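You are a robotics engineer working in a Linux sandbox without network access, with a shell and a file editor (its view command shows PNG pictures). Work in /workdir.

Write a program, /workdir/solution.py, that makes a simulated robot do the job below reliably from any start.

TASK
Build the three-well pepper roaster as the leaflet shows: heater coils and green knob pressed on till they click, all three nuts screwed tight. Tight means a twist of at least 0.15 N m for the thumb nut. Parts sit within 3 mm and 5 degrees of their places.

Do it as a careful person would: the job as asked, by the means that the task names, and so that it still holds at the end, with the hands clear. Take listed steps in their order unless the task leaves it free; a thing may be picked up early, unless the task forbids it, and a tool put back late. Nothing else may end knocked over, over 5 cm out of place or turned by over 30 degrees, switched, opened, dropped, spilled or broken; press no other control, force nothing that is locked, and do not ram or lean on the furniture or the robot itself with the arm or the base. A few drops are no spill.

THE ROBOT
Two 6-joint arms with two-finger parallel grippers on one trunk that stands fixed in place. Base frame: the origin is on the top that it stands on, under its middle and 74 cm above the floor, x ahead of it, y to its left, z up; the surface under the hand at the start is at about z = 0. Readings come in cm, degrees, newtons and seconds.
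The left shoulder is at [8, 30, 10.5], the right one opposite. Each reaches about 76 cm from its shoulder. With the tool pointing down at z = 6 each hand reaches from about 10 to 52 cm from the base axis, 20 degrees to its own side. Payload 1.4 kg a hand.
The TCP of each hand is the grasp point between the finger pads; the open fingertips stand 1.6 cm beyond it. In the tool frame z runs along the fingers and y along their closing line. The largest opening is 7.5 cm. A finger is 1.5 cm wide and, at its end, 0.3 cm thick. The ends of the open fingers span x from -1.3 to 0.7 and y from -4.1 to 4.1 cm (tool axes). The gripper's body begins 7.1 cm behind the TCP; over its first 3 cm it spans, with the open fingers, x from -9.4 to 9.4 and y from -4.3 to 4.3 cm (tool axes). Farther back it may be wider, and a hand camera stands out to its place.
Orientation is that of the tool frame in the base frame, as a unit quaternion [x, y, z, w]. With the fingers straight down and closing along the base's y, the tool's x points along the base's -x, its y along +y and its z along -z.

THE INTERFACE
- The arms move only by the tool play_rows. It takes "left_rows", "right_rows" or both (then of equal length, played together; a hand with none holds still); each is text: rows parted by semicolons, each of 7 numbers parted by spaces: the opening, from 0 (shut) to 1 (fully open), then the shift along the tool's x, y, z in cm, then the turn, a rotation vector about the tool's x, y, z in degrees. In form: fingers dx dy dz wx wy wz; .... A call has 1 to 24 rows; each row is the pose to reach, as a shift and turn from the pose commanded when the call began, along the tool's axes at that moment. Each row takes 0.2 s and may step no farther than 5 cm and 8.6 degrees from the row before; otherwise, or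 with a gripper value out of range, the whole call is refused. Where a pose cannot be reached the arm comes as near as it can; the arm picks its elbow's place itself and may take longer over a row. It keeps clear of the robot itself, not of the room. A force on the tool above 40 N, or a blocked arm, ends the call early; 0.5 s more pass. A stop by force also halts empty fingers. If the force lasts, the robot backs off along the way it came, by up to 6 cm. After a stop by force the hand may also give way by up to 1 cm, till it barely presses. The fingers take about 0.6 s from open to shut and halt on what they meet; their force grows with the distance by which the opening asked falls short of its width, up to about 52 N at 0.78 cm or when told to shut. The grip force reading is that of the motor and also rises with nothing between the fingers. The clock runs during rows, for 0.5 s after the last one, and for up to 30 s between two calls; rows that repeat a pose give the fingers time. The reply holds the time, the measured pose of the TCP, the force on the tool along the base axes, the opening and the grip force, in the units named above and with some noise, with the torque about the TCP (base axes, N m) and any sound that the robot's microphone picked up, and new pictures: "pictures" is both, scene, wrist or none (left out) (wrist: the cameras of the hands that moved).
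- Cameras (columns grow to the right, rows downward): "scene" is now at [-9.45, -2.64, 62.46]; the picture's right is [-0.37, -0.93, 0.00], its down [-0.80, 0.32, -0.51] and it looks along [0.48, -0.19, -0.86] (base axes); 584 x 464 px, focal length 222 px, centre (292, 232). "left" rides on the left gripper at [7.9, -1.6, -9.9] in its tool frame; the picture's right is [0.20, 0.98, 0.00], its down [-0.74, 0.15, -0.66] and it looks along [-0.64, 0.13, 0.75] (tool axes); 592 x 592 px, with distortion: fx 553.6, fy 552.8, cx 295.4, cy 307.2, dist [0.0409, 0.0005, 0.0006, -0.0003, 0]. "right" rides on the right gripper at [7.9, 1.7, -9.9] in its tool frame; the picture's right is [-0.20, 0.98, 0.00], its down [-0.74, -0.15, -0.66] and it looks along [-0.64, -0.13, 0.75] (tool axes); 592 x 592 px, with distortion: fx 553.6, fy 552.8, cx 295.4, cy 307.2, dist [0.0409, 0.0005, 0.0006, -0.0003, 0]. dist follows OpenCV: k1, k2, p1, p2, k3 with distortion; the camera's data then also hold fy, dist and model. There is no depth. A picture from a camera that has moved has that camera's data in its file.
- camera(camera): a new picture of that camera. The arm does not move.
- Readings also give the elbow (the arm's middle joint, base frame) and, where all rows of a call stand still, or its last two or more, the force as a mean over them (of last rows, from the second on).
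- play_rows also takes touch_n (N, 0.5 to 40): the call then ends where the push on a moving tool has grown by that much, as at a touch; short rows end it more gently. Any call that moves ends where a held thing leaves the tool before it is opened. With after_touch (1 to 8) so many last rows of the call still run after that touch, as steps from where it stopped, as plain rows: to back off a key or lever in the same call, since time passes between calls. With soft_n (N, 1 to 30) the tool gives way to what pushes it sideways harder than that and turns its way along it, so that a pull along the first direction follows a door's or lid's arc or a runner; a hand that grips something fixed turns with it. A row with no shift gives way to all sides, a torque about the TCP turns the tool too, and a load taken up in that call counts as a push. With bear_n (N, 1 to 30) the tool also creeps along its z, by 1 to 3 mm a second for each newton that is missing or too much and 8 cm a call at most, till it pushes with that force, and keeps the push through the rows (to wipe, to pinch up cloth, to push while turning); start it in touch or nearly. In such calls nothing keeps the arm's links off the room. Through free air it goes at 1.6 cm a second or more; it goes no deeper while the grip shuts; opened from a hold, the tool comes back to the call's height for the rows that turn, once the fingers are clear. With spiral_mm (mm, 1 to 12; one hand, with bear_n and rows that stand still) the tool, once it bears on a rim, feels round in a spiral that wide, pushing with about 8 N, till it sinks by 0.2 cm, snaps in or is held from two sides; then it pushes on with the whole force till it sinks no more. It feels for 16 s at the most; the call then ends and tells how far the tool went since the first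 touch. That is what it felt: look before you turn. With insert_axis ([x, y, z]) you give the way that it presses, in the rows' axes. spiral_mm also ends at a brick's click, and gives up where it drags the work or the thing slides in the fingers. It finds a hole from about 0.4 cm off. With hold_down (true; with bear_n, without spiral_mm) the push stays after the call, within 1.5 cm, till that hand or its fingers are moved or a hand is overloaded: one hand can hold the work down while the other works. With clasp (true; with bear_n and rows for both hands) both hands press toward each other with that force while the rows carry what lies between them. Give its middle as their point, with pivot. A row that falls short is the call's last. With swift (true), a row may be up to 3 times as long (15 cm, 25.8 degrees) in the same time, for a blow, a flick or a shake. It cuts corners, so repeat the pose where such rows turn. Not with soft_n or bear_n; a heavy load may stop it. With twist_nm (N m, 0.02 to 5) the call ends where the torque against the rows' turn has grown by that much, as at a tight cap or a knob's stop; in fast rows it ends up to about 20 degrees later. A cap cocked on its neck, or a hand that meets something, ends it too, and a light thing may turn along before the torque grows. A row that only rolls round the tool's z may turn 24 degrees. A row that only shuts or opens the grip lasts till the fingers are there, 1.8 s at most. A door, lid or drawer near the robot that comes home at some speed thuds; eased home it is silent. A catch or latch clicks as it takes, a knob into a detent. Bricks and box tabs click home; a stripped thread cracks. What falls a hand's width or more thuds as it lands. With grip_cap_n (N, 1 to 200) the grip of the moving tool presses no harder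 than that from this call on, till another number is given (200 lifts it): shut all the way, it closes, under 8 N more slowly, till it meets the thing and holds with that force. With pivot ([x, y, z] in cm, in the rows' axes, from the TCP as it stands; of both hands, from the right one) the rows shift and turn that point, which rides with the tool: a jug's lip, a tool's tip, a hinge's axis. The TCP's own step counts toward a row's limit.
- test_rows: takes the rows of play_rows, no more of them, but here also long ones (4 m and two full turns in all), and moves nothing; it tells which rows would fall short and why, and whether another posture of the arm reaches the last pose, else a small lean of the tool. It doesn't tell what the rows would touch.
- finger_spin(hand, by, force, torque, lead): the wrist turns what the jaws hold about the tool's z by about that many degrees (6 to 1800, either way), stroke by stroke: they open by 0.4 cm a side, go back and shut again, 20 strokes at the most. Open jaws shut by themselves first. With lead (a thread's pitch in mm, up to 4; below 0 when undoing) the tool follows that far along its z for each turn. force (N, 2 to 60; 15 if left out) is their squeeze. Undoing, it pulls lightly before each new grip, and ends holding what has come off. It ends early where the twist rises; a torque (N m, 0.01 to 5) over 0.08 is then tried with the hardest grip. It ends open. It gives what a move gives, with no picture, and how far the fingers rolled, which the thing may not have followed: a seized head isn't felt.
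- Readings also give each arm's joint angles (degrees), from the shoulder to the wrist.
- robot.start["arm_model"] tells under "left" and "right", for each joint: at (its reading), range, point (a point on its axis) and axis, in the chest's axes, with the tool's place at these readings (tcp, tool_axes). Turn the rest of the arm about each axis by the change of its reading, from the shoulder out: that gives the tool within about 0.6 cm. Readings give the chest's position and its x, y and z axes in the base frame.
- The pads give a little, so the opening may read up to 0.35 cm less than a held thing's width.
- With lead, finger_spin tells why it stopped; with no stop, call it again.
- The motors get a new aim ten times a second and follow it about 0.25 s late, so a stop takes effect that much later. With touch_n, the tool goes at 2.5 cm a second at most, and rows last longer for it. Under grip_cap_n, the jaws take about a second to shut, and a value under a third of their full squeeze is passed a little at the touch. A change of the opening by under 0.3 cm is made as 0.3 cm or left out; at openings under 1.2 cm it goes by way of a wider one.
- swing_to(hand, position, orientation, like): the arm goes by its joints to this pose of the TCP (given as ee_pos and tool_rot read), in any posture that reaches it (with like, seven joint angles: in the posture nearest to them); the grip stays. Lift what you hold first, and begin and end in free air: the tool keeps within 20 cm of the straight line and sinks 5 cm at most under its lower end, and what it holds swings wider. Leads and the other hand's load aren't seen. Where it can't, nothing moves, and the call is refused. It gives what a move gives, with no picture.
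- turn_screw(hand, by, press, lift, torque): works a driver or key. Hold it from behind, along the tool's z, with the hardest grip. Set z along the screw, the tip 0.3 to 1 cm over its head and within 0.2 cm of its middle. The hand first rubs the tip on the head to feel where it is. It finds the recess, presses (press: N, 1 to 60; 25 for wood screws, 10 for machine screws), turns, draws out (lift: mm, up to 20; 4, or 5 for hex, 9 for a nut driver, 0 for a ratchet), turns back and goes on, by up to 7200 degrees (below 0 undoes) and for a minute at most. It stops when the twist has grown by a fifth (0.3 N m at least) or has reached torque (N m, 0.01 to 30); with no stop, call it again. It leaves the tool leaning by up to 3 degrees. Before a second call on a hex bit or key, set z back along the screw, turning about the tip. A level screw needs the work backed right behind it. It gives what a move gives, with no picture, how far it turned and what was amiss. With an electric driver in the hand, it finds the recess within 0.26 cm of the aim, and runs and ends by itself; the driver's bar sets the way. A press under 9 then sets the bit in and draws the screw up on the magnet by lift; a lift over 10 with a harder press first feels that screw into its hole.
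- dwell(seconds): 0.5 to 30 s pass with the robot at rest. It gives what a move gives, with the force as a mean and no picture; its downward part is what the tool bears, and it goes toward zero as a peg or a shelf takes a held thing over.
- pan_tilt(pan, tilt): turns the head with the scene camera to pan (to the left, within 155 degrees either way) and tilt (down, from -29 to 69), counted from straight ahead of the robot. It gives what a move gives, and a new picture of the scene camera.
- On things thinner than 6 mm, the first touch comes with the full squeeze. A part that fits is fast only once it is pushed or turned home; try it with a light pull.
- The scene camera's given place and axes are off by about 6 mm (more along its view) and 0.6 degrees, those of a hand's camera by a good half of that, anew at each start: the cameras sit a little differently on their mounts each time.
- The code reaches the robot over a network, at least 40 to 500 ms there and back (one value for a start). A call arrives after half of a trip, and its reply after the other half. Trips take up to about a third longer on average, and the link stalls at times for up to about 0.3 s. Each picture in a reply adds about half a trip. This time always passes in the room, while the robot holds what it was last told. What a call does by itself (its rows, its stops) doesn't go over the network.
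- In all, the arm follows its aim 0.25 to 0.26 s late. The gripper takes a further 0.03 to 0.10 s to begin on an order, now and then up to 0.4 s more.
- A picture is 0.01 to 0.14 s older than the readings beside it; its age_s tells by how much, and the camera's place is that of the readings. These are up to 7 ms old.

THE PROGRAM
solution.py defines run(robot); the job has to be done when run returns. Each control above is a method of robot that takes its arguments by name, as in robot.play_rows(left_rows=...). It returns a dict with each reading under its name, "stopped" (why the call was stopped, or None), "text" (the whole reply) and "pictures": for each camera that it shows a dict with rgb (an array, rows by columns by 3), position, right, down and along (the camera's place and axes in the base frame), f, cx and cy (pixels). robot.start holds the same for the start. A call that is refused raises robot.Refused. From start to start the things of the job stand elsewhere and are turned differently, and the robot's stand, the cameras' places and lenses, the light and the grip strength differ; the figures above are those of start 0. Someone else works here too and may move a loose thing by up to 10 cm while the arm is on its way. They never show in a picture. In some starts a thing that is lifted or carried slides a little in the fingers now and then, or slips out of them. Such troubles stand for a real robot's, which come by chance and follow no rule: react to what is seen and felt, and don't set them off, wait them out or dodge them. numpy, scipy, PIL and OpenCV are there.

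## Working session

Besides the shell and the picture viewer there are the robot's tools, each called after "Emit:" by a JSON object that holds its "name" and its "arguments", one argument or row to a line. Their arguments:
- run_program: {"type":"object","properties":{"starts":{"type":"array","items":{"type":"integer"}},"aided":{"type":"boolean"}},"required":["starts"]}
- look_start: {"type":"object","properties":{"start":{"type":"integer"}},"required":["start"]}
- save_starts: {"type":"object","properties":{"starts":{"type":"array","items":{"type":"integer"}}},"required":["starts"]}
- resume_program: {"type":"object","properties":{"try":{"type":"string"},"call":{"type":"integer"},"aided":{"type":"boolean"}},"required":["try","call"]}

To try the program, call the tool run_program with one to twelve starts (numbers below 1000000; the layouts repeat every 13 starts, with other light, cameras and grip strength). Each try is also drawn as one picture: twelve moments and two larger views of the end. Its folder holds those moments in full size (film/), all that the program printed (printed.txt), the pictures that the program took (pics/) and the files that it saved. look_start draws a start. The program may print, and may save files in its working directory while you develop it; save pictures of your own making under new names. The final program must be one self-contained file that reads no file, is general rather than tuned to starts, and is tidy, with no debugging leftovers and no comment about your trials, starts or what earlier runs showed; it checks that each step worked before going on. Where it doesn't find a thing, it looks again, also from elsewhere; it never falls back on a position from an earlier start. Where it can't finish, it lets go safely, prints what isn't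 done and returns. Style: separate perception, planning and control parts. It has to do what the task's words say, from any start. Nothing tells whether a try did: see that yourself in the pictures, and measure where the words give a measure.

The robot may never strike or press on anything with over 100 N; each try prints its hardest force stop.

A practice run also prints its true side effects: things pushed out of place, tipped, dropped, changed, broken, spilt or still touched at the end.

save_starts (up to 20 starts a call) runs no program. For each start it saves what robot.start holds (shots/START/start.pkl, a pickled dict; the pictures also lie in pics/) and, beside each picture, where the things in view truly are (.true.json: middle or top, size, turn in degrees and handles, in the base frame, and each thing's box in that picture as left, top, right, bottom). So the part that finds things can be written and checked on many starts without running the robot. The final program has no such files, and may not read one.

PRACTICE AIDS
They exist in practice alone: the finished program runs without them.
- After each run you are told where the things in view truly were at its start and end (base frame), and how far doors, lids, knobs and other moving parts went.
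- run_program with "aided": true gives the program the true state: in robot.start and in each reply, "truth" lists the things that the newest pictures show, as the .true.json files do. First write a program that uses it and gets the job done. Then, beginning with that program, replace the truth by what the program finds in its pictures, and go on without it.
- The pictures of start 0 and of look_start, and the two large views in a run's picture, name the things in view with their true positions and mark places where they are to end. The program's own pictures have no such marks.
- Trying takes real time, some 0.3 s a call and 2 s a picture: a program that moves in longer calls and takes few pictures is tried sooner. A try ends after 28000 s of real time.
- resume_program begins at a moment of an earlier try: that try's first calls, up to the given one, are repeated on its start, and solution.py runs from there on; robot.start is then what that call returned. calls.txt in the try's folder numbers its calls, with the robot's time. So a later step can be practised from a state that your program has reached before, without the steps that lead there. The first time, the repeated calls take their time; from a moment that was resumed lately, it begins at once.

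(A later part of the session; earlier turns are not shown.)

```bash
cd /workdir/dev && cat p7_control.py dbg.py x5.py
```

```text
# ======================================================================================
# Control: moving the soft arms exactly, and pushing with a known force
# ======================================================================================
MOST_ROWS, ROW_SHIFT, ROW_TURN = 24, 4.9, 8.5
SHAKE, CALMING = FRICTION * (1, 1, -1, 1, 1, 1), np.linspace(1.5, 0.6, 8)
SLUGGISH = np.array([0.0, 0.0, 0.0, 0.4, 0.4, 0.4])
REST_NOISE, AIM_DOUBT, ASTRAY = 0.1, 0.5, (4.0, 10.0)
FULL_GRIP = 200


class Arm:
    """Drives one arm in joint space.

    `aim` is the posture that is believed to be commanded: the one to which the arm goes when shaken free of friction.
    """

    def __init__(self, rig, side):
        self.rig, self.side, self.hand = rig, side, rig.world.hands[side]
        self.aim, self.doubt, self.opening, self.load = None, AIM_DOUBT, WIDEST, None
        self.force, self.twist, self.sounds, self.halt = np.zeros(3), 0.0, [], None

    def read(self, reply):
        rotation = Rotation.from_quat(reply[self.side + "_tool_rot"]).as_matrix()
        joints = joints_for(self.side, pose(reply[self.side + "_ee_pos"], rotation))
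        if joints is None:
            joints = np.delete(reply[self.side + "_joint angles"], 2)
        if self.aim is None:
            self.aim, self.doubt = joints, AIM_DOUBT
        else:
            self.doubt = min(np.hypot(self.doubt, 0.004 * np.abs(joints - self.hand.joints).max() + 0.02), AIM_DOUBT)
        self.hand.read(joints, joints - self.aim, reply[self.side + "_finger_gap"])
        self.force, self.twist = np.array(reply[self.side + "_contact_force"]), reply[self.side + "_moment"][2]

    @property
    def clicked(self):
        """Whether what it has heard ends with a part snapping home, and not popping off."""
        return str(self.sounds).rfind("snap") > str(self.sounds).rfind("pop")

    def space(self, floor=0.0):
        return Space(self.rig.world, self.side, self.load, floor=floor)

    def aim_for(self, joints, force=0.0, point=ORIGIN):
        """The command that brings the true joints here while the tool bears down at a point with a force."""
        aim = joints - self.hand.errors(joints) + bearing_down(self.side, joints, force, point)
        if self.load is not None:
            carried = self.hand.footing @ tool_pose(self.side, joints) @ self.load.relative
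            aim -= bearing_down(self.side, joints, WEIGHT[self.load.kind], carried[:3, 3])
        return aim

    def _next_rows(self, aims):
        """Takes one call's postures off a list, with more between those far apart. Gives their rows, and the last."""
        start, before, rows = inverse(tool_pose(self.side, self.aim)), self.aim, [np.zeros(6)]
        while aims and len(rows) <= MOST_ROWS and np.linalg.norm(rows[-1][3:]) < 120:
            row = motion_twist(start @ tool_pose(self.side, aims[0]), ORIGIN)
            if (np.linalg.norm((row - rows[-1]).reshape(2, 3), axis=1) > (ROW_SHIFT, ROW_TURN)).any():
                aims.insert(0, (before + aims[0]) / 2)
            else:
                before = aims.pop(0)
                rows.append(row)
        return ";".join(" ".join(f"{value:.4f}" for value in (self.opening / WIDEST, *row)) for row in rows[1:]), before

    def play(self, aims, opening=None, may_stop=False, **options):
        """Plays these commanded postures, one a row. Gives the last reply."""
        lead_in = np.linspace(self.aim, aims[0], 2 + int(np.abs(aims[0] - self.aim).max() / 2.5))[1:-1]
        aims = list(np.clip(np.vstack([lead_in, aims]), JOINT_LOW + 0.3, JOINT_HIGH - 0.3))
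        self.opening, way = self.opening if opening is None else opening, np.vstack([self.aim, aims])
        while True:
            rows, last = self._next_rows(aims)
            reply = self.rig.robot.play_rows(**{self.side + "_rows": rows}, **options)
            self.halt, short = reply["stopped"], "out of reach" in reply["text"]
            self.aim = None if self.halt or short else last
            self.sounds += [reply["heard"]] if reply.get("heard") else []
            self.rig.read(reply)
            if short and not self.halt and self._astray(last):
                if not may_stop:
                    self._retrace(way)
                self.halt = "held back by its own limits"
            if self.halt and not may_stop:
                raise Trouble(f"the {self.side} arm was {self.halt}")
            if self.halt or not aims:
                return reply

    def _retrace(self, way):
        """Goes back a little along a way on which it got stuck."""
        distances = np.abs(way - self.hand.joints).max(1)
        back = list(takewhile(lambda index: distances[index] < 25, range(np.argmin(distances) - 1, -1, -1)))
        if back:
            self.play(way[back], may_stop=True)

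    def grip(self, opening, force=FULL_GRIP):
        self.play([self.aim] * 2, opening, grip_cap_n=force)

    def view(self):
        """A picture from the hand's camera, with the arm at rest."""
        return self.rig.view(self.side, self.play([self.aim], pictures="wrist"))

    def travel(self, goal, opening=None, floor=0.0):
        """Goes to a posture by a clear way."""
        space = self.space(floor)
        if opening is not None and opening < self.hand.gap - 0.3 and space.gap(space.here, opening) > 1.0:
            self.grip(opening)
        self.follow(space, *space.route(goal, max(opening or 0.0, self.hand.gap)), opening)

    def follow(self, space, path, gaps, opening=None):
        """Goes along a path, the slower the closer it comes to things."""
        lengths = np.array([space.stride(start, end) for start, end in zip(path, path[1:])]) + 1e-3
        speeds = np.clip(0.5 + 0.85 * ndimage.minimum_filter1d(gaps, 3), 0.6, 3.8)
        way = np.r_[0, np.cumsum(lengths)]
        speeds = np.minimum(speeds, np.sqrt(1.0 + 1.6 * np.minimum(way, way[-1] - way)))
        times = np.r_[0, np.cumsum(2 * lengths / (speeds[1:] + speeds[:-1]))]
        moments = np.linspace(0, times[-1], 2 + int(times[-1]))[1:]
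        self._lead(np.array([np.interp(moments, times, column) for column in np.transpose(path)]).T, opening, 0.0)
        self._revise_aim()
        if self._astray(path[-1] - self.hand.errors(path[-1])):
            raise Trouble(f"the {self.side} arm did not get to its goal")

    def _astray(self, joints):
        """Whether the tool is far from where these readings would have it."""
        miss = motion_twist(inverse(tool_pose(self.side, joints)) @ tool_pose(self.side, self.hand.joints), ORIGIN)
        return (np.linalg.norm(miss.reshape(2, 3), axis=1) > ASTRAY).any()

    def _revise_aim(self):
        """In free air the joints rest within their friction of the command, so a belief beyond that is wrong."""
        resting = self.aim_for(self.hand.true_joints)
        beyond = np.abs(self.aim - resting) > 1.25 * FRICTION + 0.25
        self.aim = np.where(beyond, resting + np.clip(self.aim - resting, -FRICTION, FRICTION), self.aim)
        self.doubt = AIM_DOUBT if beyond.any() else self.doubt

    def withdraw(self, height):
        """Goes up till the TCP is this high, leaning only where the arm is too short for that."""
        space = self.space()
        path = space.escape(height, self.hand.gap)
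        if len(path) > 2:
            self.follow(space, path, 0.25 * np.arange(len(path)))

    def park(self, swing=None):
        goal = PARKED[self.side] if swing is None else np.r_[swing, PARKED[self.side][1:]]
        if np.abs(self.hand.true_joints - goal).max() > 8:
            self.travel(goal)

    def go_above(self, tool, lifts, opening=None):
        """Travels to the first of these heights above a pose that the arm can reach."""
        space = self.space()
        postures = [space.solve(shifted(tool, lift * UP), 0.5) for lift in lifts]
        postures = [joints for joints in postures if joints is not None]
        if not postures:
            raise Trouble(f"the {self.side} arm is too short")
        self.travel(postures[0], opening)

    def _postures(self, tools):
        path = [joints_for(self.side, inverse(self.hand.footing) @ tool) for tool in tools]
        if any(joints is None or joint_room(joints - self.hand.errors(joints)) < -1 for joints in path):
            raise Trouble(f"the {self.side} arm is too short")
        return path

    def _line(self, tool, speed):
        """True joint angles along the straight way to a pose, `speed` cm apart."""
        start = self.hand.frame
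        twist = motion_twist(tool @ inverse(start), start[:3, 3])
        count = 1 + int(max(np.linalg.norm(twist[:3]), 0.2 * np.linalg.norm(twist[3:])) / speed)
        return self._postures([twist_motion(share * twist, start[:3, 3]) @ start
                               for share in np.linspace(0, 1, count + 1)[1:]])

    def _lead(self, path, opening, haste, force=0.0, point=ORIGIN, **options):
        """Plays a path with each joint led by its friction, and the sluggish wrist by its speed."""
        steps, ways = np.diff([self.hand.true_joints, *path], axis=0), [np.zeros(6)]
        for step in steps:
            ways.append(np.clip(ways[-1] + step / 0.5, -1, 1))
        leads = 0.85 * FRICTION * ways[1:] + haste * SLUGGISH * np.vstack([steps[1:], np.zeros(6)])
        self.play([self.aim_for(joints, force, point) + lead for joints, lead in zip(path, leads)], opening, **options)

    def sweep(self, tools, opening, force, point, **options):
        """Goes through these poses, one a row, and bears down at a point."""
        self._lead(self._postures(tools), opening, 1.0, force, point, **options)

    def rise(self, height):
        """Goes straight up, and makes up for it once where the hand falls short."""
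        tool = shifted(self.hand.frame, height * UP)
        for _ in range(2):
            self._lead(self._line(tool, 0.6), None, 0.0)
            self._revise_aim()
            if self.hand.frame[2, 3] > tool[2, 3] - 0.45:
                break

    def _shake(self, aim):
        """The joints' shares of a shake. Close to the robot's own body, it goes along that and not toward it."""
        def room(shake):
            return min(guard_gap(self.side, aim + size * shake) for size in (-CALMING[0], CALMING[0]))
        if room(SHAKE) > 0.6:
            return SHAKE
        return max((SHAKE * (1, 1, 1, *signs) * (first, 1, 1, 1, 1, 1) for first, *signs in product((1, -1), repeat=4)), key=room)

    def ease(self, tool, speed, calming=CALMING):
        """Goes straight to a pose under a fine shake that frees the joints of friction, and then dies away."""
        line = self._line(tool, speed)
        aims = [self.aim_for(joints) for joints in line]
        sizes = np.r_[np.full((len(aims) + 1) // 2, 1.1), calming]
        shake = np.repeat(sizes * (-1) ** np.arange(len(sizes))[::-1], 2)
        middles = np.vstack([aims, np.tile(aims[-1], (len(shake) - len(aims), 1))])
        self.play(np.vstack([middles + shake[:, None] * self._shake(aims[-1]), aims[-1]]))
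        return line[-1]

    def miss(self, tool):
        """How far the fingertips, or the foot of the load, are from where this pose has them."""
        spot = TIP * UP if self.load is None else self.load.relative[:3, 3]
        return np.linalg.norm((carry(self.hand.frame, spot) - carry(tool, spot)) * (1, 1, 0.5))

    def settle(self, tool, within, tries=4):
        """Brings the tool to a nearby pose in free air. How it misses tells what is truly commanded."""
        for _ in range(tries):
            goal = self.ease(tool, 0.6)
            gain = self.doubt ** 2 / (self.doubt ** 2 + REST_NOISE ** 2)
            self.aim = self.aim + max(gain, 0.4) * np.clip(self.hand.true_joints - goal, -2.5, 2.5)
            self.doubt *= np.sqrt(1 - gain)
            if self.miss(tool) < within:
                return
        if self.miss(tool) > 1.0:
            raise Trouble(f"the {self.side} hand is held up")

    def push(self, tool, point, forces, shake=0.0):
        """Bears down at a point with these forces, one a row. Tells whether a limit ended that."""
        joints = self._postures([tool])[0]
        aims = np.array([self.aim_for(joints, force, point) for force in forces])
        aims[:-1] += shake * np.outer((-1) ** (np.arange(len(aims) - 1) // 2), self._shake(aims[0]))
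        self.play(aims, may_stop=True)
        return self.halt is not None


class Rig:
    """The robot with its two arms, and the world that its readings and pictures keep up to date."""

    def __init__(self, robot):
        self.robot, self.world = robot, World()
        self.arms = {side: Arm(self, side) for side in SHOULDER}
        self.read(robot.start)

    def read(self, reply):
        for arm in self.arms.values():
            arm.read(reply)
        if "pop" in str(reply.get("heard")):
            self.world.note_pop()

    def view(self, name, reply=None):
        """The picture of a camera in a reply, or a new one, with the robot masked out."""
        reply = self.robot.camera(camera=name) if reply is None else reply
        view = self.world.view(name, reply["pictures"][name])
        if name in self.world.uncalibrated and self.arms[name].load is None and self.world.observe_fingers(view):
            self.world.uncalibrated.remove(name)
        self.world.mask_robot(view)
        return view

    def use(self, side):
        """Gives an arm, with the other one out of its way."""
        self.arms[OTHER[side]].park()
        return self.arms[side]


import pickle,time,json,os,sys,traceback,types
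np.set_printoptions(precision=2,suppress=True,linewidth=220)
KIND={'roaster base':'base','clay well':'well','heater coil':'coil','roaster shell':'shell','roaster top plate':'plate','well lid':'lid','thumb nut':'nut','green knob':'knob'}
def truth_frame(t):
    T=pose([*t['centre'][:2],t['foot_top_z'][0]],about_z(t['yaw']+90))
    return T@pose([2.1,0,0]) if t['name']=='roaster base' else T
LOG=open('log.txt','w')
def log(*a): print(*a,file=LOG,flush=True)
def say(*a): print(*a); log(*a)
class Spy:
    def __init__(s,robot,n=0): s.r=robot; s.n=n; s.start=robot.start; s.Refused=robot.Refused; s.last=robot.start; s.truth=robot.start.get('truth'); s.t=robot.start['time_s']
    def __getattr__(s,k):
        if k.startswith('__'): raise AttributeError(k)
        f=getattr(s.r,k)
        def g(**kw):
            r=f(**kw); s.n+=1; s.last=r; s.t=r.get('time_s',s.t)
            if r.get('pictures') and r.get('truth'): s.truth=r['truth']
            ex=[l for l in r['text'].split('\n') if 'out of reach' in l or not l.startswith(('left','right','chest','head','time','truth','picture','stops so far'))]
            if ex and k!='camera': (say if 'thud' in str(ex) or 'leant' in str(ex) or 'pop' in str(ex) else log)('  [%d t=%.0f] %s'%(s.n,s.t,' | '.join(ex)[:300 if 'thud' not in str(ex) else 30]))
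            return r
        return g
JOB=[None]
def wrap(cls,name,after=None,before=None):
    old=getattr(cls,name)
    def f(self,*a,**k):
        b=before(self,*a,**k) if before else None
        r=old(self,*a,**k)
        if after: after(self,r,b,*a,**k)
        return r
    setattr(cls,name,f)
def N(): return JOB[0].rig.robot.n
def _view(self,v,b,name,reply=None):
    r=self.robot; v.tag='%03d_%s'%(r.n,name)
    p={k:x for k,x in (reply or r.last)['pictures'][name].items()}; p['rgb']=cv2.imencode('.png',np.asarray(p['rgb']))[1]
    cov=self.world.belief.cov; pickle.dump(dict(name=name,world=self.world,truth=r.truth,picture=p),open('v%s.pkl'%v.tag,'wb'))
wrap(Rig,'view',_view)
wrap(World,'find',lambda s,f,b,v,p,*a,**k: log('     %s %s %.2f/%d%s'%(getattr(v,'tag',''),p.kind,f.share,f.count,'' if f.good else '!'),f.twist))
wrap(Arm,'ease',lambda s,g,b,tool,*a,**k: log('    [%d] ease %s'%(N(),s.side),'miss %.2f'%s.miss(tool),s.hand.true_joints-g,'F',s.force))
wrap(Arm,'push',lambda s,g,b,tool,pt,fs,*a,**k: log('    [%d] push %.0f'%(N(),fs[-1]),s.force,(s.hand.frame-tool)[:3,3],s.sounds))
PLAYS=[]
wrap(Arm,'play',lambda s,r,b,aims,*a,**k: PLAYS.append((N(),s.side,s.load and s.load.kind,np.array(aims[-3:]),s.hand.joints,s.force,s.twist,s.hand.gap,r[s.side+'_grasp_force'])))
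def _sink(s,ok,b,arm,goal,gate,bottom): log('   [%d] sink %s gate %.1f'%(N(),arm.load.kind,gate),ok,'from',b[0][:3],'to',rel(JOB[0],arm.load,goal),b[1])
wrap(Fitter,'sink',_sink,lambda s,arm,goal,gate,bottom:(rel(JOB[0],arm.load,goal),true_rel(JOB[0],arm.load)))
wrap(Fitter,'pick',lambda s,r,b,arm,part,plan: log('  [%d] picked gap %.2f'%(N(),arm.hand.gap),motion_twist(part.relative@plan.hold,ORIGIN)),
   lambda s,arm,part,plan: log('[%d t=%.0f] pick'%(N(),s.rig.robot.t),part.kind,part.place[:2],plan.side,'pitch %.0f'%plan.pitch,'yaw %.0f roll %.0f'%(bearing(part.frame[:3,:3]@plan.hold[:3,1])-90,np.degrees(plan.hold[2,1])),'merit %.1f %.1f'%(plan.taking,plan.merit)))
wrap(Fitter,'fit',lambda s,r,p,arm: (log('  [%d] fitted'%N(),p.relative[:3,3]-p.seat,'lean %.1f'%lean(p.relative),true_rel(JOB[0],p)),save(JOB[0],p.kind+str(N()))),lambda s,arm: arm.load)
wrap(Fitter,'screw',lambda s,r,b,p: save(JOB[0],'tight'+str(N())))
wrap(World,'lose',None,lambda s,p: log('  [%d] lose'%N(),p.kind,p.place))
wrap(Job,'recover',None,lambda s,t: (log('  [%d t=%.0f] recover'%(N(),s.rig.robot.t),[(a.hand.gap,a.hand.frame[:3,3].round(1).tolist()) for a in s.arms.values() if a.hand.frame[2,3]<27 or a.load]),log(t),save(s,'trouble%d'%N())))
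wrap(Scout,'survey',lambda s,r,b: (audit(JOB[0]),save(JOB[0],'survey')))
wrap(Scout,'look_at',lambda s,r,b,t,*a,**k: log('  [%d] look_at'%N(),t,r is not None,[p.kind for p in s.world.missing()]))
wrap(World,'identify',lambda s,r,b,v,p: log('  [%d] identify'%N(),p.kind,p.known,p.body.middle,'tilt %.0f axis %.0f'%(lean(p.frame),bearing(p.frame[:3,2])),true_rel(JOB[0],p)))
wrap(Fitter,'put_down',lambda s,r,p,arm: (log('  [%d] put down'%N(),p.kind,p.body.middle,'tilt %.0f'%lean(p.frame)),save(JOB[0],'down%d'%N())),lambda s,arm: arm.load)
def audit(job):
    W=job.world; ts=things(job); o=''
    for t in ts:
        F=truth_frame(t); k=KIND[t['name']]
        if not any(p.known and p.kind==k and flat_distance(p.place,F[:3,3])<3 for p in W.parts): o+=' UNMATCHED %s %s'%(k,F[:2,3])
    (say if o or W.missing() else log)('  survey t=%.0f missing'%job.rig.robot.t,[p.kind for p in W.missing()],o)
def rel(job,part,goal):
    D=inverse(job.world.base.frame@goal)@part.frame
    return np.r_[goal[:3,:3]@D[:3,3],goal[:3,:3]@turn_vector(D[:3,:3])]
def things(job):
    t=job.rig.robot.truth
    return [x for x in (t['things'] if isinstance(t,dict) else t or []) if x['name'] in KIND]
def true_rel(job,part):
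    ts=things(job); c=[t for t in ts if KIND[t['name']]==part.kind]
    if not c: return ''
    t=min(c,key=lambda t:flat_distance(t['centre'],part.place)); return 'TRUE %s %s tilt %s yaw %s'%(t['centre'][:2],t['foot_top_z'],t['tilt'],t['yaw'])
def save(job,name):
    r=job.rig.robot; job.rig.robot=None; pickle.dump((job,r.n,r.truth),open('ck_%s.pkl'%name,'wb')); job.rig.robot=r; log('CHECKPOINT',name,'call',r.n,'t',r.t); pickle.dump(PLAYS,open('plays.pkl','wb'))
def load(robot,path):
    import glob
    job,n,tr_=pickle.load(open(glob.glob('/workdir/runs/'+path)[0],'rb')); job.rig.robot=Spy(robot,n); job.rig.robot.truth=tr_; JOB[0]=job; upgrade(job); return job
def upgrade(job):
    job.world.__dict__.setdefault('beside_leaflet',np.zeros(len(BACK_ROW),bool))
    for p in job.world.parts: p.__dict__.setdefault('suspect',False); p.__dict__.setdefault('awkward_places',[]); p.__dict__.setdefault('width',GRIPS[p.kind].width if p.kind in GRIPS else 0)
def fresh(robot):
    JOB[0]=Job(Spy(robot)); return JOB[0]
def fill(job):
    W=job.world; ts=things(job)
    for p in W.parts:
        if p.known and p.carrier is None and ts and not any(KIND[t['name']]==p.kind and flat_distance(p.place,truth_frame(t)[:3,3])<3 for t in ts): say('  not in truth',p.kind,p.place[:2])
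    for t in ts:
        F=truth_frame(t); k=KIND[t['name']]; ps=[p for p in W.parts if p.kind==k]
        if k=='base' and W.base.known and abs(wrapped(bearing(W.base.frame[:3,0])-bearing(F[:3,0])))>20: W.base.known=False
        if not any(p.known and flat_distance(p.place,F[:3,3])<3 for p in ps):
            fr=[p for p in ps if not p.known]
            (log if fr else say)('  filled' if fr else '  WRONG',k,F[:2,3])
            if fr: fr[0].rest_at(F,0.5)
    W.take_bounds()
_m=types.ModuleType('solmod'); sys.modules['solmod']=_m
for _k,_v in list(globals().items()):
    if isinstance(_v,type) and _k in ('Belief','Mounted','Hand','Part','World','Arm','Rig','Job','Grip','Body','Solid','Plan','Stance','Scout','Fitter','Trouble','BaseMoved'): _v.__module__='solmod'; setattr(_m,_k,_v)

def guarded(f):
    try: f()
    except (Trouble,JOB[0].rig.robot.Refused) as e: say('STOPPED',N(),e)
    except Exception: t=traceback.format_exc(); log(t); print('CRASH',N(),t[-350:]); save(JOB[0],'crash')
def conclude(job):
    guarded(job.wind_up); job.report(); job.rig.view('scene'); say('end call %d t=%.0f cpu=%.0f'%(N(),job.rig.robot.t,time.process_time())); save(job,'end')
def run(robot):
    job=fresh(robot); guarded(job.build); conclude(job)
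```

```bash
cd /workdir/dev && cat dv.py sl.py sr.py ed.py; for s in 17 19 20 22 24 23; do echo == $s; grep -n -i "setback\|trouble" ../runs/031_start$s/log.txt | head -12; done
```

```text
import sys,json,copy,pickle,time,glob,os
for _f in sorted(glob.glob('/workdir/dev/p[0-9]_*.py')): exec(compile(open(_f).read(),_f,'exec'))
np.set_printoptions(precision=2,suppress=True,linewidth=200)
def loadp(f):
    d=json.load(open(f+'.json')); d['rgb']=cv2.imread(f+'.png')[:,:,::-1]; return d
def draw(v,outs,sc=1,rot=True,text=''):
    im=cv2.resize(np.clip(v.rgb,0,255).astype(np.uint8),None,fx=sc,fy=sc,interpolation=cv2.INTER_CUBIC).copy()
    h=cv2.resize(v.hidden.astype(np.uint8),im.shape[1::-1],interpolation=cv2.INTER_NEAREST)
    im[(h>0)&(cv2.erode(h,np.ones((3,3)))==0)]=(255,0,255)
    for o in outs:
        if not len(o): continue
        off,w=o.search(3)
        for p,a,b in zip(o.pixels,off,w):
            c=(0,255,0) if b>0.2 and abs(a)<1 else (255,255,0) if b>0.2 else (255,0,0)
            q=((p+0.5)*sc-0.5).round().astype(int); cv2.rectangle(im,tuple(q),tuple(q+(1 if sc>1 else 0)),c,-1)
    im=np.ascontiguousarray(im[::-1,::-1]) if rot and im.shape[0]==im.shape[1] else im
    cv2.putText(im,text,(4,14),0,0.45,(255,255,0),1)
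    return im
def drawall(W,v,sc=1,text='',sp=4):
    return draw(v,[body_outline(v,p.body,W.bodies([p]),sp) for p in W.parts if p.known],sc,text=text)
def sheet(ims,cols,out='/tmp/m1.png'):
    h=max(i.shape[0] for i in ims); w=max(i.shape[1] for i in ims)
    W=np.zeros((h*((len(ims)+cols-1)//cols),w*min(cols,len(ims)),3),np.uint8)
    for k,i in enumerate(ims): W[k//cols*h:k//cols*h+i.shape[0],k%cols*w:k%cols*w+i.shape[1]]=i
    cv2.imwrite(out,W[:,:,::-1])
KIND={'roaster base':'base','clay well':'well','heater coil':'coil','roaster shell':'shell','roaster top plate':'plate','well lid':'lid','thumb nut':'nut','green knob':'knob'}
def read_pose(r,s): return pose(r[s+'_ee_pos'],Rotation.from_quat(r[s+'_tool_rot']).as_matrix())
def world_of(r):
    W=World()
    for s,h in W.hands.items(): h.read(joints_for(s,read_pose(r,s)),np.zeros(6),r[s+'_finger_gap'])
    return W
def truth_frame(t):
    T=pose([*t['centre'][:2],t['foot_top_z'][0]],about_z(t['yaw']+90))
    return T@pose([2.1,0,0]) if t['name']=='roaster base' else T
#END
sys.modules.setdefault('solmod',sys.modules[__name__])
def lv(run,tag):
    return lf(glob.glob(f'/workdir/runs/{run}/v{tag}_*.pkl')[0])
def lf(f):
    d=pickle.load(open(f,'rb'))
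    if np.asarray(d['picture']['rgb']).ndim<3: d['picture']['rgb']=cv2.imdecode(d['picture']['rgb'],1)
    return d
def crop(run,tag,x,y,w,s=480):
    im=np.ascontiguousarray(np.asarray(lv(run,tag)['picture']['rgb'])[::-1,::-1]); return (255*(cv2.resize(im[y:y+w,x:x+w],(s,s),interpolation=cv2.INTER_CUBIC)/255.)**.75).astype(np.uint8)
def ck(path):
    return pickle.load(open(glob.glob('/workdir/runs/'+path)[0],'rb'))[0]
def redraw(run,tag,sc=1):
    d=lv(run,tag); W=d['world']; v=W.view(d['name'],d['picture']); W.mask_robot(v)
    for p in W.parts:
        if p.known and v.covers(p.body): W.find(v,p)
    return drawall(W,v,sc,tag)
from dv import *
# show fits: args run:tag:kind[:x,y]
ims=[]
for a in sys.argv[1:]:
    run,tag,kind,*xy=a.split(':'); d=lv(run,tag); W=d['world']; v=W.view(d['name'],d['picture']); W.mask_robot(v)
    ps=[p for p in W.parts if p.kind==kind and p.known]
    p=min(ps,key=lambda p:flat_distance(p.place,eval(xy[0])) if xy else np.linalg.norm(p.place-v.eye))
    f=W.find(v,p,least_share=0.0); o=body_outline(v,p.body,W.bodies([p]),4)
    im=draw(v,[o],1,rot=False); c=v.project(carry(p.frame,UP*p.body.height/2)); r=int(np.clip(2.6*max(p.body.radius,p.body.height/2)*v.focal[0]/v.depth(p.place),60,592))
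    im=cv2.resize(cv2.getRectSubPix(im,(r,r),tuple(map(float,c))),(330,330),interpolation=cv2.INTER_CUBIC)
    im=np.ascontiguousarray(im if d['name']=='scene' else im[::-1,::-1]); cv2.putText(im,'%s %.2f/%d'%(a[4:],f.share,f.count),(4,14),0,0.45,(255,255,0),1); ims.append(im)
sheet(ims,4)
from dv import *
# raw pictures: run:tag ... (optional size first)
a=sys.argv[1:]; s=int(a.pop(0)) if a[0].isdigit() else 440; ims=[]
for x in a:
    run,tag=x.split(':'); d=lv(run,tag); im=np.asarray(d['picture']['rgb']); im=im if d['name']=='scene' else im[::-1,::-1]
    im=(255*(cv2.resize(np.ascontiguousarray(im),(s*im.shape[1]//im.shape[0],s),interpolation=cv2.INTER_AREA)/255.)**.75).astype(np.uint8); cv2.putText(im,x,(4,14),0,0.45,(255,255,0),1); ims.append(im)
sheet(ims,1350//ims[0].shape[1])
def sub(f,a,b):
    s=open(f).read(); assert s.count(a)==1,(f,a,s.count(a)); open(f,'w').write(s.replace(a,b))
def between(f,a,b,new):
    s=open(f).read(); i=s.index(a); j=s.index(b,i+1) if b else len(s); open(f,'w').write(s[:i]+new+s[j:])
== 17
128:CHECKPOINT trouble67 call 67 t 196.0
407:CHECKPOINT trouble222 call 222 t 654.0
1304:CHECKPOINT trouble957 call 957 t 2598.3
1322:CHECKPOINT trouble968 call 968 t 2632.3
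== 19
374:CHECKPOINT trouble202 call 202 t 682.2
1142:CHECKPOINT trouble857 call 857 t 2679.7
== 20
251:CHECKPOINT trouble114 call 114 t 379.6
879:CHECKPOINT trouble665 call 665 t 2048.9
1017:CHECKPOINT trouble689 call 689 t 2161.3
== 22
823:CHECKPOINT trouble650 call 650 t 1808.4
905:CHECKPOINT trouble670 call 670 t 1888.1
== 24
244:CHECKPOINT trouble120 call 120 t 354.4
1191:CHECKPOINT trouble874 call 874 t 2430.0
1209:CHECKPOINT trouble885 call 885 t 2464.9
== 23
136:CHECKPOINT trouble57 call 57 t 191.9
```

```bash
cd /workdir/runs; echo == 17; sed -n 100,135p 031_start17/log.txt | cut -c1-200; echo ...; sed -n 392,412p 031_start17/log.txt | cut -c1-200; echo == 20; sed -n 232,256p 031_start20/log.txt | cut -c1-200; cat 031_start17/printed.txt 031_start20/printed.txt
```

```text
== 17
     055_scene lid 0.90/68 [-0.22 -0.15  0.79  0.08 -0.22 -0.  ]
     055_scene coil 0.65/67 [-0.13 -0.09  0.13 -0.09 -0.13  0.  ]
     055_scene well 0.90/53 [ 0.19  0.07 -0.19  0.1   0.09 -0.  ]
     055_scene nut 0.70/27 [ 0.76 -0.11 -1.92 -0.03 -0.41  0.  ]
     055_scene nut 0.71/27 [ 0.61  0.08 -1.61  0.04 -0.38  0.  ]
     055_scene knob 0.95/40 [ 0.6   0.35 -1.53  0.45 -0.73  0.  ]
     055_scene lid 0.96/19 [-0.03  0.02 -0.06 -0.38 -0.2   0.  ]
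     055_scene nut 0.71/26 [ 0.5  -0.36 -1.41 -0.28 -0.57  0.  ]
[55 t=161] pick coil [31.51 20.82] left pitch 14 yaw -3 roll 0 merit 2.7 2.3
     057_left coil 0.90/272 [ 0.13  0.31  0.07  0.29 -0.16  0.16]
     057_left well 0.94/170 [ 0.01  0.07 -0.05 -0.14  0.16  0.16]
     057_left coil 0.70/108 [-0.02  0.07  0.    0.11 -0.1  -0.  ]
     057_left well 0.90/35 [-0.    0.    0.01 -0.01  0.02  0.  ]
    [58] ease left miss 0.37 [ 0.01  0.11  0.11 -0.87 -0.43  0.07] F [-0.3  0.9 -0.7]
    [59] ease left miss 0.05 [-0.02 -0.07 -0.04  0.11  0.01 -0.23] F [-1.3  1.4 -0.2]
     060_left coil 0.94/399 [-0.03 -0.07  0.03  0.11 -0.21 -0.04]
     060_left well 0.92/160 [ 0.   -0.06 -0.01  0.02  0.17 -0.1 ]
     060_left coil 0.64/122 [ 0.02  0.01  0.    0.23 -0.07 -0.01]
     060_left well 0.79/15 [-0.01 -0.01 -0.   -0.02  0.    0.  ]
    [62] ease left miss 0.13 [-0.09 -0.03  0.06  0.1   0.22  0.06] F [-0.2 -0.1 -0.8]
     063_left coil 0.88/535 [ 0.    0.09  0.04  0.2  -0.18  0.04]
     063_left well 0.95/43 [ 0.01  0.02 -0.   -0.    0.    0.03]
     063_left well 0.33/3! [-0.01 -0.01 -0.   -0.01  0.01  0.  ]
     066_left coil 0.91/504 [-0.01  0.01  0.02  0.02 -0.09 -0.  ]
  [66] picked gap 6.90 [-0.04  0.01 -0.05  0.01 -0.19  0.14]
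  [67 t=196] stopped in row 8 (left hand): the held thing left the tool; the commanded pose is now the measured one
  [67 t=196] recover [(0.0, [31.4, 20.9, 24.0])]
the left arm was stopped in row 8 (left hand): the held thing left the tool; the commanded pose is now the measured one
CHECKPOINT trouble67 call 67 t 196.0
  [67] lose coil [32.24 20.71 17.14]
     069_scene base 0.85/192 [-0.01  0.03  0.04  0.08 -0.11  0.01]
     069_scene coil 0.78/105 [-0.    0.02  0.   -0.48  0.12 -0.  ]
     069_scene plate 0.85/125 [ 0.1  -0.09 -0.16  0.01  0.06  0.08]
     069_scene shell 0.87/92 [-0.12  0.07  0.15  0.05 -0.19  0.  ]
     069_scene coil 0.74/109 [-0.04 -0.06  0.08 -0.05 -0.19 -0.  ]
     069_scene lid 0.90/68 [-0.31 -0.24  1.16  0.01 -0.25 -0.  ]
...
     219_scene lid 0.88/66 [-0.23 -0.18  0.86  0.07 -0.22 -0.  ]
     219_scene lid 0.92/68 [ 0.01 -0.    0.01  0.23 -0.17  0.  ]
     219_scene well 0.83/84 [ 0.05  0.26 -0.26 -0.05 -0.11  0.01]
     219_scene well 0.86/88 [ 0.3   0.26 -0.34 -0.12  0.24 -0.  ]
     219_scene plate 0.65/15 [-0.01  0.01  0.01 -0.06 -0.01 -0.  ]
     219_scene well 0.84/68 [ 0.18  0.08 -0.24  0.04 -0.02 -0.  ]
     219_scene nut 0.70/27 [ 0.84 -0.12 -2.11  0.03 -0.29  0.  ]
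     219_scene nut 0.70/27 [ 0.74  0.1  -1.94 -0.03 -0.33  0.  ]
     219_scene knob 0.95/39 [ 0.56  0.32 -1.41  0.45 -0.72  0.  ]
     219_scene nut 0.70/25 [ 0.63 -0.46 -1.75 -0.32 -0.37  0.  ]
[220 t=650] pick well [40.51 43.55] left pitch 28 yaw 23 roll 0 merit 2.8 2.0
     222_left well 0.01/2! [ 0.01  0.01  0.01  0.01 -0.02  0.  ]
  [222] lose well [40.51 43.55 -0.  ]
  [222 t=654] recover [(7.5, [40.2, 43.9, 16.8])]
the well is not where it was
CHECKPOINT trouble222 call 222 t 654.0
     224_scene base 0.76/121 [-0.08  0.01  0.08  0.08 -0.02 -0.04]
     224_scene coil 0.78/93 [-0.    0.03  0.07  0.03  0.4   0.  ]
     224_scene coil 0.81/87 [ 0.01  0.02  0.01 -0.22 -0.24 -0.  ]
     224_scene coil 0.87/84 [ 0.29  0.04 -0.29 -0.3   1.81 -0.  ]
     224_scene plate 0.83/111 [ 0.13 -0.13 -0.21 -0.01  0.05  0.01]
== 20
     102_right well 1.00/64 [0.   0.03 0.   0.05 0.01 0.04]
     102_right well 0.94/56 [-0.    0.01 -0.02  0.03  0.09  0.01]
     102_right lid 0.74/20 [ 0.   -0.02  0.01  0.03  0.01  0.01]
    [103] ease right miss 0.23 [-0.19 -0.3  -0.22 -0.1   0.16  0.  ] F [ 0.2 -0.9  0. ]
    [104] ease right miss 0.17 [ 0.11  0.02  0.19  0.2  -0.01 -0.  ] F [-0.4 -1.5 -0.5]
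    [105] ease right miss 0.08 [ 0.09  0.03  0.06  0.09 -0.04  0.05] F [-0.9 -1.  -0.4]
     106_right coil 0.90/299 [-0.02 -0.02 -0.01 -0.12  0.14  0.01]
     106_right lid 0.65/35 [ 0.02 -0.01  0.01 -0.01  0.04 -0.  ]
     106_right well 0.94/48 [-0.02  0.01 -0.01  0.01  0.07  0.02]
     106_right well 0.97/49 [-0.01  0.01 -0.    0.02  0.02  0.01]
     106_right lid 0.77/6! [ 0.03 -0.01  0.01  0.01  0.01  0.01]
    [108] ease right miss 0.10 [ 0.16  0.19 -0.01 -0.04  0.02  0.03] F [-0.4 -0.3 -0.2]
     109_right coil 0.85/344 [-0.01  0.    0.   -0.15  0.06  0.01]
     109_right lid 0.98/17 [ 0.02  0.01  0.   -0.01  0.03 -0.02]
     113_right coil 0.88/337 [-0.    0.01  0.01 -0.13  0.09  0.01]
  [113] picked gap 6.88 [ 0.09 -0.01 -0.07 -0.14 -0.02  0.09]
  [114 t=380] stopped in row 6 (right hand): the held thing left the tool; the commanded pose is now the measured one
  [114 t=380] recover [(0.0, [28.4, -8.2, 21.7])]
the right arm was stopped in row 6 (right hand): the held thing left the tool; the commanded pose is now the measured one
CHECKPOINT trouble114 call 114 t 379.6
  [114] lose coil [29.93 -6.82 15.12]
     117_scene base 0.81/170 [-0.05  0.04  0.09 -0.01 -0.03 -0.05]
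     117_scene coil 0.77/84 [-0.09  0.05  0.2   0.46  0.77  0.  ]
     117_scene coil 0.78/85 [ 0.15 -0.1  -0.14  0.93  1.18  0.  ]
     117_scene lid 0.89/67 [-0.19 -0.17  0.64  0.11 -0.19  0.  ]
Setback: the left arm was stopped in row 8 (left hand): the held thing left the tool; the commanded pose is now the measured one.
Setback: the well is not where it was.
Setback: the base is not where it was.
Setback: the base is not where it was.
The roaster is built.
end call 1024 t=2784 cpu=227
Setback: the right arm was stopped in row 6 (right hand): the held thing left the tool; the commanded pose is now the measured one.
Setback: the nut is not where it was.
Setback: a nut is not to be found.
The roaster is built.
end call 963 t=2976 cpu=265
```

```bash
cd /workdir/runs; echo == 20; sed -n 868,1060p 031_start20/log.txt | grep -v "_scene \(base\|coil\|plate\|shell\|lid\|well\|knob\)" | cut -c1-170 | awk 'NR<400' | grep -v "_\(left\|right\) \(base\|coil\|plate\|shell\|lid\|well\|knob\)"
```

```text
== 20
     663_scene nut 0.91/19 [ 0.47 -0.17 -0.55 -0.46 -0.49  0.  ]
[663 t=2039] pick nut [ 18.24 -37.23] right pitch 21 yaw -65 roll 0 merit 2.7 1.9
     665_right nut 0.00/0! [0. 0. 0. 0. 0. 0.]
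  [665] lose nut [ 18.24 -37.23  -0.04]
  [665 t=2049] recover [(4.03, [18.0, -36.7, 7.0])]
the nut is not where it was
CHECKPOINT trouble665 call 665 t 2048.9
     667_scene nut 0.92/21 [ 0.31 -0.2  -0.45  0.08  0.65 -0.  ]
     667_scene nut 0.94/22 [ 0.29 -0.12 -0.35 -0.13 -0.72  0.  ]
     667_scene nut 0.00/0! [ 1.05 -2.49  0.11  2.97  1.46  0.53]
     667_scene nut 0.00/0! [-0.  0.  0.  0.  0.  0.]
     667_scene nut 0.01/0! [-0.01 -0.06 -0.02  0.02  0.01  0.14]
     667_scene nut 0.00/0! [0. 0. 0. 0. 0. 0.]
     667_scene nut 0.00/0! [0. 0. 0. 0. 0. 0.]
     667_scene nut 0.00/0! [-0.  0.  0.  0.  0.  0.]
     667_scene nut 0.00/0! [0. 0. 0. 0. 0. 0.]
     667_scene nut 0.00/0! [ 0. -0. -0.  0.  0.  0.]
     669_scene nut 0.94/22 [ 0.32 -0.22 -0.48  0.03  0.28 -0.  ]
     669_scene nut 0.91/21 [ 0.25 -0.1  -0.31 -0.13 -0.51  0.  ]
     669_scene nut 0.00/0! [0. 0. 0. 0. 0. 0.]
     669_scene nut 0.07/1! [-0.21 -0.07  0.05  0.02  0.    0.56]
     669_scene nut 0.00/0! [0. 0. 0. 0. 0. 0.]
     669_scene nut 0.00/0! [0. 0. 0. 0. 0. 0.]
     669_scene nut 0.00/0! [-2.29 -2.95  0.01  0.68 -0.5   0.4 ]
     669_scene nut 0.00/0! [0. 0. 0. 0. 0. 0.]
     669_scene nut 0.00/0! [0. 0. 0. 0. 0. 0.]
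     669_scene nut 0.00/0! [ 3.02  0.07  0.1   0.1   1.66 -0.35]
     672_scene nut 0.90/24 [ 0.16 -0.1  -0.25 -0.31 -0.44 -0.  ]
     672_scene nut 0.93/20 [ 0.48 -0.18 -0.55 -0.34 -0.34  0.  ]
     672_scene nut 0.00/0! [0. 0. 0. 0. 0. 0.]
     672_scene nut 0.00/0! [0. 0. 0. 0. 0. 0.]
     672_scene nut 0.00/0! [0. 0. 0. 0. 0. 0.]
     672_scene nut 0.00/0! [0. 0. 0. 0. 0. 0.]
     672_scene nut 0.00/0! [0. 0. 0. 0. 0. 0.]
     672_scene nut 0.00/0! [0. 0. 0. 0. 0. 0.]
     672_scene nut 0.00/0! [-0.    0.   -0.01  0.    0.   -0.  ]
     672_scene nut 0.00/0! [ 0. -0. -0.  0.  0.  0.]
  [674] look_at [ 13.  -37.    0.7] False ['nut']
  [674] look_at [ 13.  -39.    0.7] False ['nut']
  [676] look_at [ 29.  -39.    0.7] True ['nut']
     676_right nut 0.02/0! [-0.04 -0.08 -0.    0.   -0.    0.16]
     676_right nut 0.00/0! [-0.61 -2.73  0.   -0.03  0.12 32.18]
     676_right nut 0.00/0! [-0.59 -3.39  0.05  0.1   0.04  1.79]
     676_right nut 0.00/0! [ 2.6   0.07  0.08  0.    0.04 -0.97]
     676_right nut 0.00/0! [0. 0. 0. 0. 0. 0.]
     676_right nut 0.00/0! [-0.06  0.01 -0.    0.    0.   -0.  ]
     676_right nut 0.00/0! [0. 0. 0. 0. 0. 0.]
     676_right nut 0.00/0! [0. 0. 0. 0. 0. 0.]
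  [677] look_at [ 11.  -37.    0.7] False ['nut']
  [677] look_at [ 17.  -27.    0.7] False ['nut']
  [677] look_at [ 11.  -45.    0.7] False ['nut']
  [679] look_at [ 43.  -27.    0.7] True ['nut']
     679_right nut 0.71/35 [ 0.01  0.01 -0.08  0.06  0.03 -0.01]
     679_right nut 0.00/0! [ 2.69  1.17  0.01 -0.36  0.56 30.22]
     679_right nut 0.00/0! [ -2.32  -1.12  -0.     0.16  -0.39 -14.12]
     679_right nut 0.00/0! [  2.32  -0.86   0.03   0.37  -0.48 -32.65]
     679_right nut 0.00/0! [  2.6   -0.88   0.03   0.2   -0.14 -16.79]
     679_right nut 0.00/0! [-0.  0.  0.  0.  0.  0.]
     679_right nut 0.00/0! [0. 0. 0. 0. 0. 0.]
     679_right nut 0.00/0! [ 0. -0. -0.  0.  0.  0.]
     679_right nut 0.00/0! [0. 0. 0. 0. 0. 0.]
  [682] look_at [ 17.  -27.    0.7] True ['nut']
     682_left nut 0.00/0! [ 1.84  1.33 -0.    0.04  0.22 30.67]
     682_left nut 0.00/0! [ 0. -0.  0.  0.  0.  0.]
     682_left nut 0.00/0! [ -2.82   0.26   0.01   0.05  -0.2  -29.98]
     682_left nut 0.00/0! [ -1.28   0.45   0.     0.06  -0.08 -15.38]
     682_left nut 0.00/0! [-0.  0.  0.  0.  0.  0.]
     682_left nut 0.00/0! [-2.73 -2.51  0.06  0.12 -0.08 -0.05]
     682_left nut 0.01/0! [ 0.09 -0.02  0.   -0.   -0.   -0.  ]
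     682_left nut 0.00/0! [-3.7  -0.39  0.02  0.02 -0.04  0.02]
  [683] look_at [11.  39.   0.7] False ['nut']
  [685] look_at [  9.  -51.    0.7] True ['nut']
     685_right nut 0.00/0! [ 0.   -0.03  0.   -0.   -0.    0.06]
     685_right nut 0.00/0! [0. 0. 0. 0. 0. 0.]
     685_right nut 0.00/0! [-0.  0.  0.  0.  0.  0.]
     685_right nut 0.00/0! [ 1.61 -1.14  0.05 -0.21  0.17 15.69]
     685_right nut 0.00/0! [0. 0. 0. 0. 0. 0.]
     685_right nut 0.02/0! [ 0.07 -0.15 -0.   -0.01 -0.    0.  ]
     685_right nut 0.00/0! [0. 0. 0. 0. 0. 0.]
     685_right nut 0.00/0! [ 0.  0. -0.  0.  0.  0.]
  [688] look_at [ 41.  -23.    0.7] True ['nut']
     688_right nut 0.76/37 [ 0.01  0.   -0.06  0.11  0.01 -0.01]
     688_right nut 0.76/18 [-0.01  0.01 -0.01  0.07 -0.08 -0.  ]
     688_right nut 0.00/0! [ -2.25  -1.24   0.01   0.07  -0.24 -14.51]
     688_right nut 0.00/0! [ -1.91  -1.64   0.     0.1   -0.23 -14.73]
     688_right nut 0.00/0! [ 2.23 -1.    0.01  0.04  0.08 -0.47]
     688_right nut 0.00/0! [ 2.36 -1.23  0.01 -0.28  0.26 31.5 ]
     688_right nut 0.00/0! [0. 0. 0. 0. 0. 0.]
     688_right nut 0.00/0! [0. 0. 0. 0. 0. 0.]
     688_right nut 0.00/0! [-0.  0.  0.  0.  0.  0.]
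  [689] look_at [11.  39.   0.7] False ['nut']
  [689 t=2161] recover []
a nut is not to be found
CHECKPOINT trouble689 call 689 t 2161.3
     690_scene nut 0.93/22 [ 0.31 -0.2  -0.46  0.1   0.39 -0.  ]
     690_scene nut 0.93/21 [ 0.28 -0.11 -0.33 -0.17 -0.41  0.  ]
     690_scene nut 0.00/0! [-1.56 -2.54 -0.45  1.06 -0.29  4.45]
     690_scene nut 0.00/0! [-2.13 -3.06 -0.    1.43 -0.96  1.48]
     690_scene nut 0.00/0! [0. 0. 0. 0. 0. 0.]
     690_scene nut 0.00/0! [0. 0. 0. 0. 0. 0.]
     690_scene nut 0.00/0! [-2.08 -3.1   0.    0.73 -0.45  0.38]
     690_scene nut 0.00/0! [0. 0. 0. 0. 0. 0.]
     690_scene nut 0.00/0! [0. 0. 0. 0. 0. 0.]
     690_scene nut 0.00/0! [0. 0. 0. 0. 0. 0.]
     691_scene nut 0.93/22 [ 0.29 -0.19 -0.42  0.13  0.3  -0.  ]
     691_scene nut 0.92/21 [ 0.26 -0.1  -0.31 -0.12 -0.3   0.  ]
     691_scene nut 0.00/0! [-1.56 -2.54 -0.45  1.06 -0.29  4.45]
     691_scene nut 0.00/0! [0. 0. 0. 0. 0. 0.]
     691_scene nut 0.00/0! [0. 0. 0. 0. 0. 0.]
     691_scene nut 0.00/0! [ 0. -0. -0.  0.  0.  0.]
     691_scene nut 0.00/0! [-2.08 -3.1   0.    0.73 -0.45  0.38]
     691_scene nut 0.00/0! [0. 0. 0. 0. 0. 0.]
     691_scene nut 0.00/0! [0. 0. 0. 0. 0. 0.]
     691_scene nut 0.00/0! [ 3.01 -0.09  0.05  0.12  1.26 -0.3 ]
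```

```bash
cd /workdir/runs; echo == 22; sed -n 812,925p 031_start22/log.txt | cut -c1-170 | grep -v "_\(left\|right\|scene\) \(base\|coil\|plate\|shell\|lid\|well\|knob\)"
```

```text
== 22
[647 t=1794] pick nut [ 23.58 -36.75] right pitch -36 yaw -137 roll 0 merit 2.0 1.1
     650_right nut 0.00/0! [0. 0. 0. 0. 0. 0.]
  [650] lose nut [ 23.58 -36.75  -0.04]
  [650 t=1808] recover [(4.03, [23.1, -37.2, 6.8])]
the nut is not where it was
CHECKPOINT trouble650 call 650 t 1808.4
     652_scene nut 0.04/0! [ 0.08 -0.18 -0.11 -0.07  0.02 -0.05]
     652_scene nut 0.00/0! [ 0. -0. -0. -0.  0. -0.]
     652_scene nut 0.02/0! [ 0.02 -0.08 -0.06  0.01 -0.   -0.07]
     652_scene nut 0.00/0! [ 0. -0. -0.  0.  0.  0.]
     652_scene nut 0.00/0! [-1.89 -1.95  0.12  1.65 -1.31  0.51]
     652_scene nut 0.00/0! [-1.9  -1.98  0.15  1.87 -1.41  0.56]
     652_scene nut 0.09/1! [ 0.17 -0.23 -0.2   0.08  0.08 -0.  ]
     652_scene nut 0.10/0! [ 0.08 -0.24 -0.2   0.04  0.02 -0.01]
     654_scene nut 0.00/0! [0. 0. 0. 0. 0. 0.]
     654_scene nut 0.00/0! [0. 0. 0. 0. 0. 0.]
     654_scene nut 0.00/0! [0. 0. 0. 0. 0. 0.]
     654_scene nut 0.00/0! [0. 0. 0. 0. 0. 0.]
     654_scene nut 0.00/0! [0. 0. 0. 0. 0. 0.]
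     654_scene nut 0.00/0! [0. 0. 0. 0. 0. 0.]
     654_scene nut 0.00/0! [0. 0. 0. 0. 0. 0.]
     654_scene nut 0.00/0! [0. 0. 0. 0. 0. 0.]
     657_scene nut 0.00/0! [0. 0. 0. 0. 0. 0.]
     657_scene nut 0.00/0! [0. 0. 0. 0. 0. 0.]
     657_scene nut 0.00/0! [0. 0. 0. 0. 0. 0.]
     657_scene nut 0.00/0! [0. 0. 0. 0. 0. 0.]
     657_scene nut 0.00/0! [0. 0. 0. 0. 0. 0.]
     657_scene nut 0.00/0! [-2.06 -1.68  0.03  0.68 -0.79  0.35]
     657_scene nut 0.00/0! [0. 0. 0. 0. 0. 0.]
     657_scene nut 0.00/0! [-0.72  2.54 -0.24 -1.41 -0.5  -0.15]
  [661] look_at [ 31.  -37.    0.7] True ['nut']
     661_right nut 0.79/44 [ 0.01 -0.02  0.09 -0.08 -0.12  0.01]
     661_right nut 0.00/0! [ 0. -0.  0.  0.  0.  0.]
     661_right nut 0.00/0! [-1.14 -2.5   0.03  0.64  1.12 31.64]
     661_right nut 0.00/0! [-1.39 -2.37  0.04  0.18 -0.12  0.1 ]
     661_right nut 0.00/0! [ 2.89 -0.35  0.02 -0.07  0.75 29.76]
     661_right nut 0.01/0! [-0.1  -0.07 -0.   -0.    0.01 -0.01]
     661_right nut 0.00/0! [-0.01  0.02 -0.    0.    0.   -0.  ]
     661_right nut 0.00/0! [-0.01 -0.01 -0.   -0.    0.   -0.  ]
     661_right nut 0.88/26 [ 0.61  0.9  -0.02 -0.09  0.05  0.01]
  [662] look_at [ 13.   -37.63   0.65] False []
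  [664] look_at [ 13.   -37.63   0.65] True []
     664_right nut 0.69/65 [ 0.13 -0.09  0.   -0.   -0.03  0.  ]
  [664] identify nut True [ 13.12 -37.72   0.65] tilt 0 axis -170 
[664 t=1870] pick nut [ 13.12 -37.72] right pitch -28 yaw -53 roll 0 merit 2.4 1.3
     667_right nut 0.81/77 [-0.04 -0.02 -0.03 -0.03 -0.05  0.01]
    [668] ease right miss 0.39 [-0.28  0.19  0.72 -0.23 -0.18  0.18] F [-0.3 -0.7 -1.5]
    [669] ease right miss 0.15 [ 0.25  0.09 -0.39  0.25 -0.1  -0.11] F [-0.9  0.9 -0.3]
     670_right nut 0.00/0! [0. 0. 0. 0. 0. 0.]
  [670] lose nut [ 13.1  -37.73  -0.04]
  [670 t=1888] recover [(4.0, [13.5, -38.1, 3.7])]
the nut is not where it was
CHECKPOINT trouble670 call 670 t 1888.1
     672_scene nut 0.00/0! [-0.  0.  0.  0.  0.  0.]
     672_scene nut 0.00/0! [-0.    0.01  0.    0.   -0.    0.  ]
     672_scene nut 0.00/0! [ 0.79 -2.73  0.14  4.14  1.85  1.36]
     672_scene nut 0.00/0! [ 0. -0. -0. -0.  0.  0.]
     672_scene nut 0.00/0! [0. 0. 0. 0. 0. 0.]
     672_scene nut 0.00/0! [0. 0. 0. 0. 0. 0.]
     672_scene nut 0.00/0! [0. 0. 0. 0. 0. 0.]
     672_scene nut 0.00/0! [0. 0. 0. 0. 0. 0.]
```

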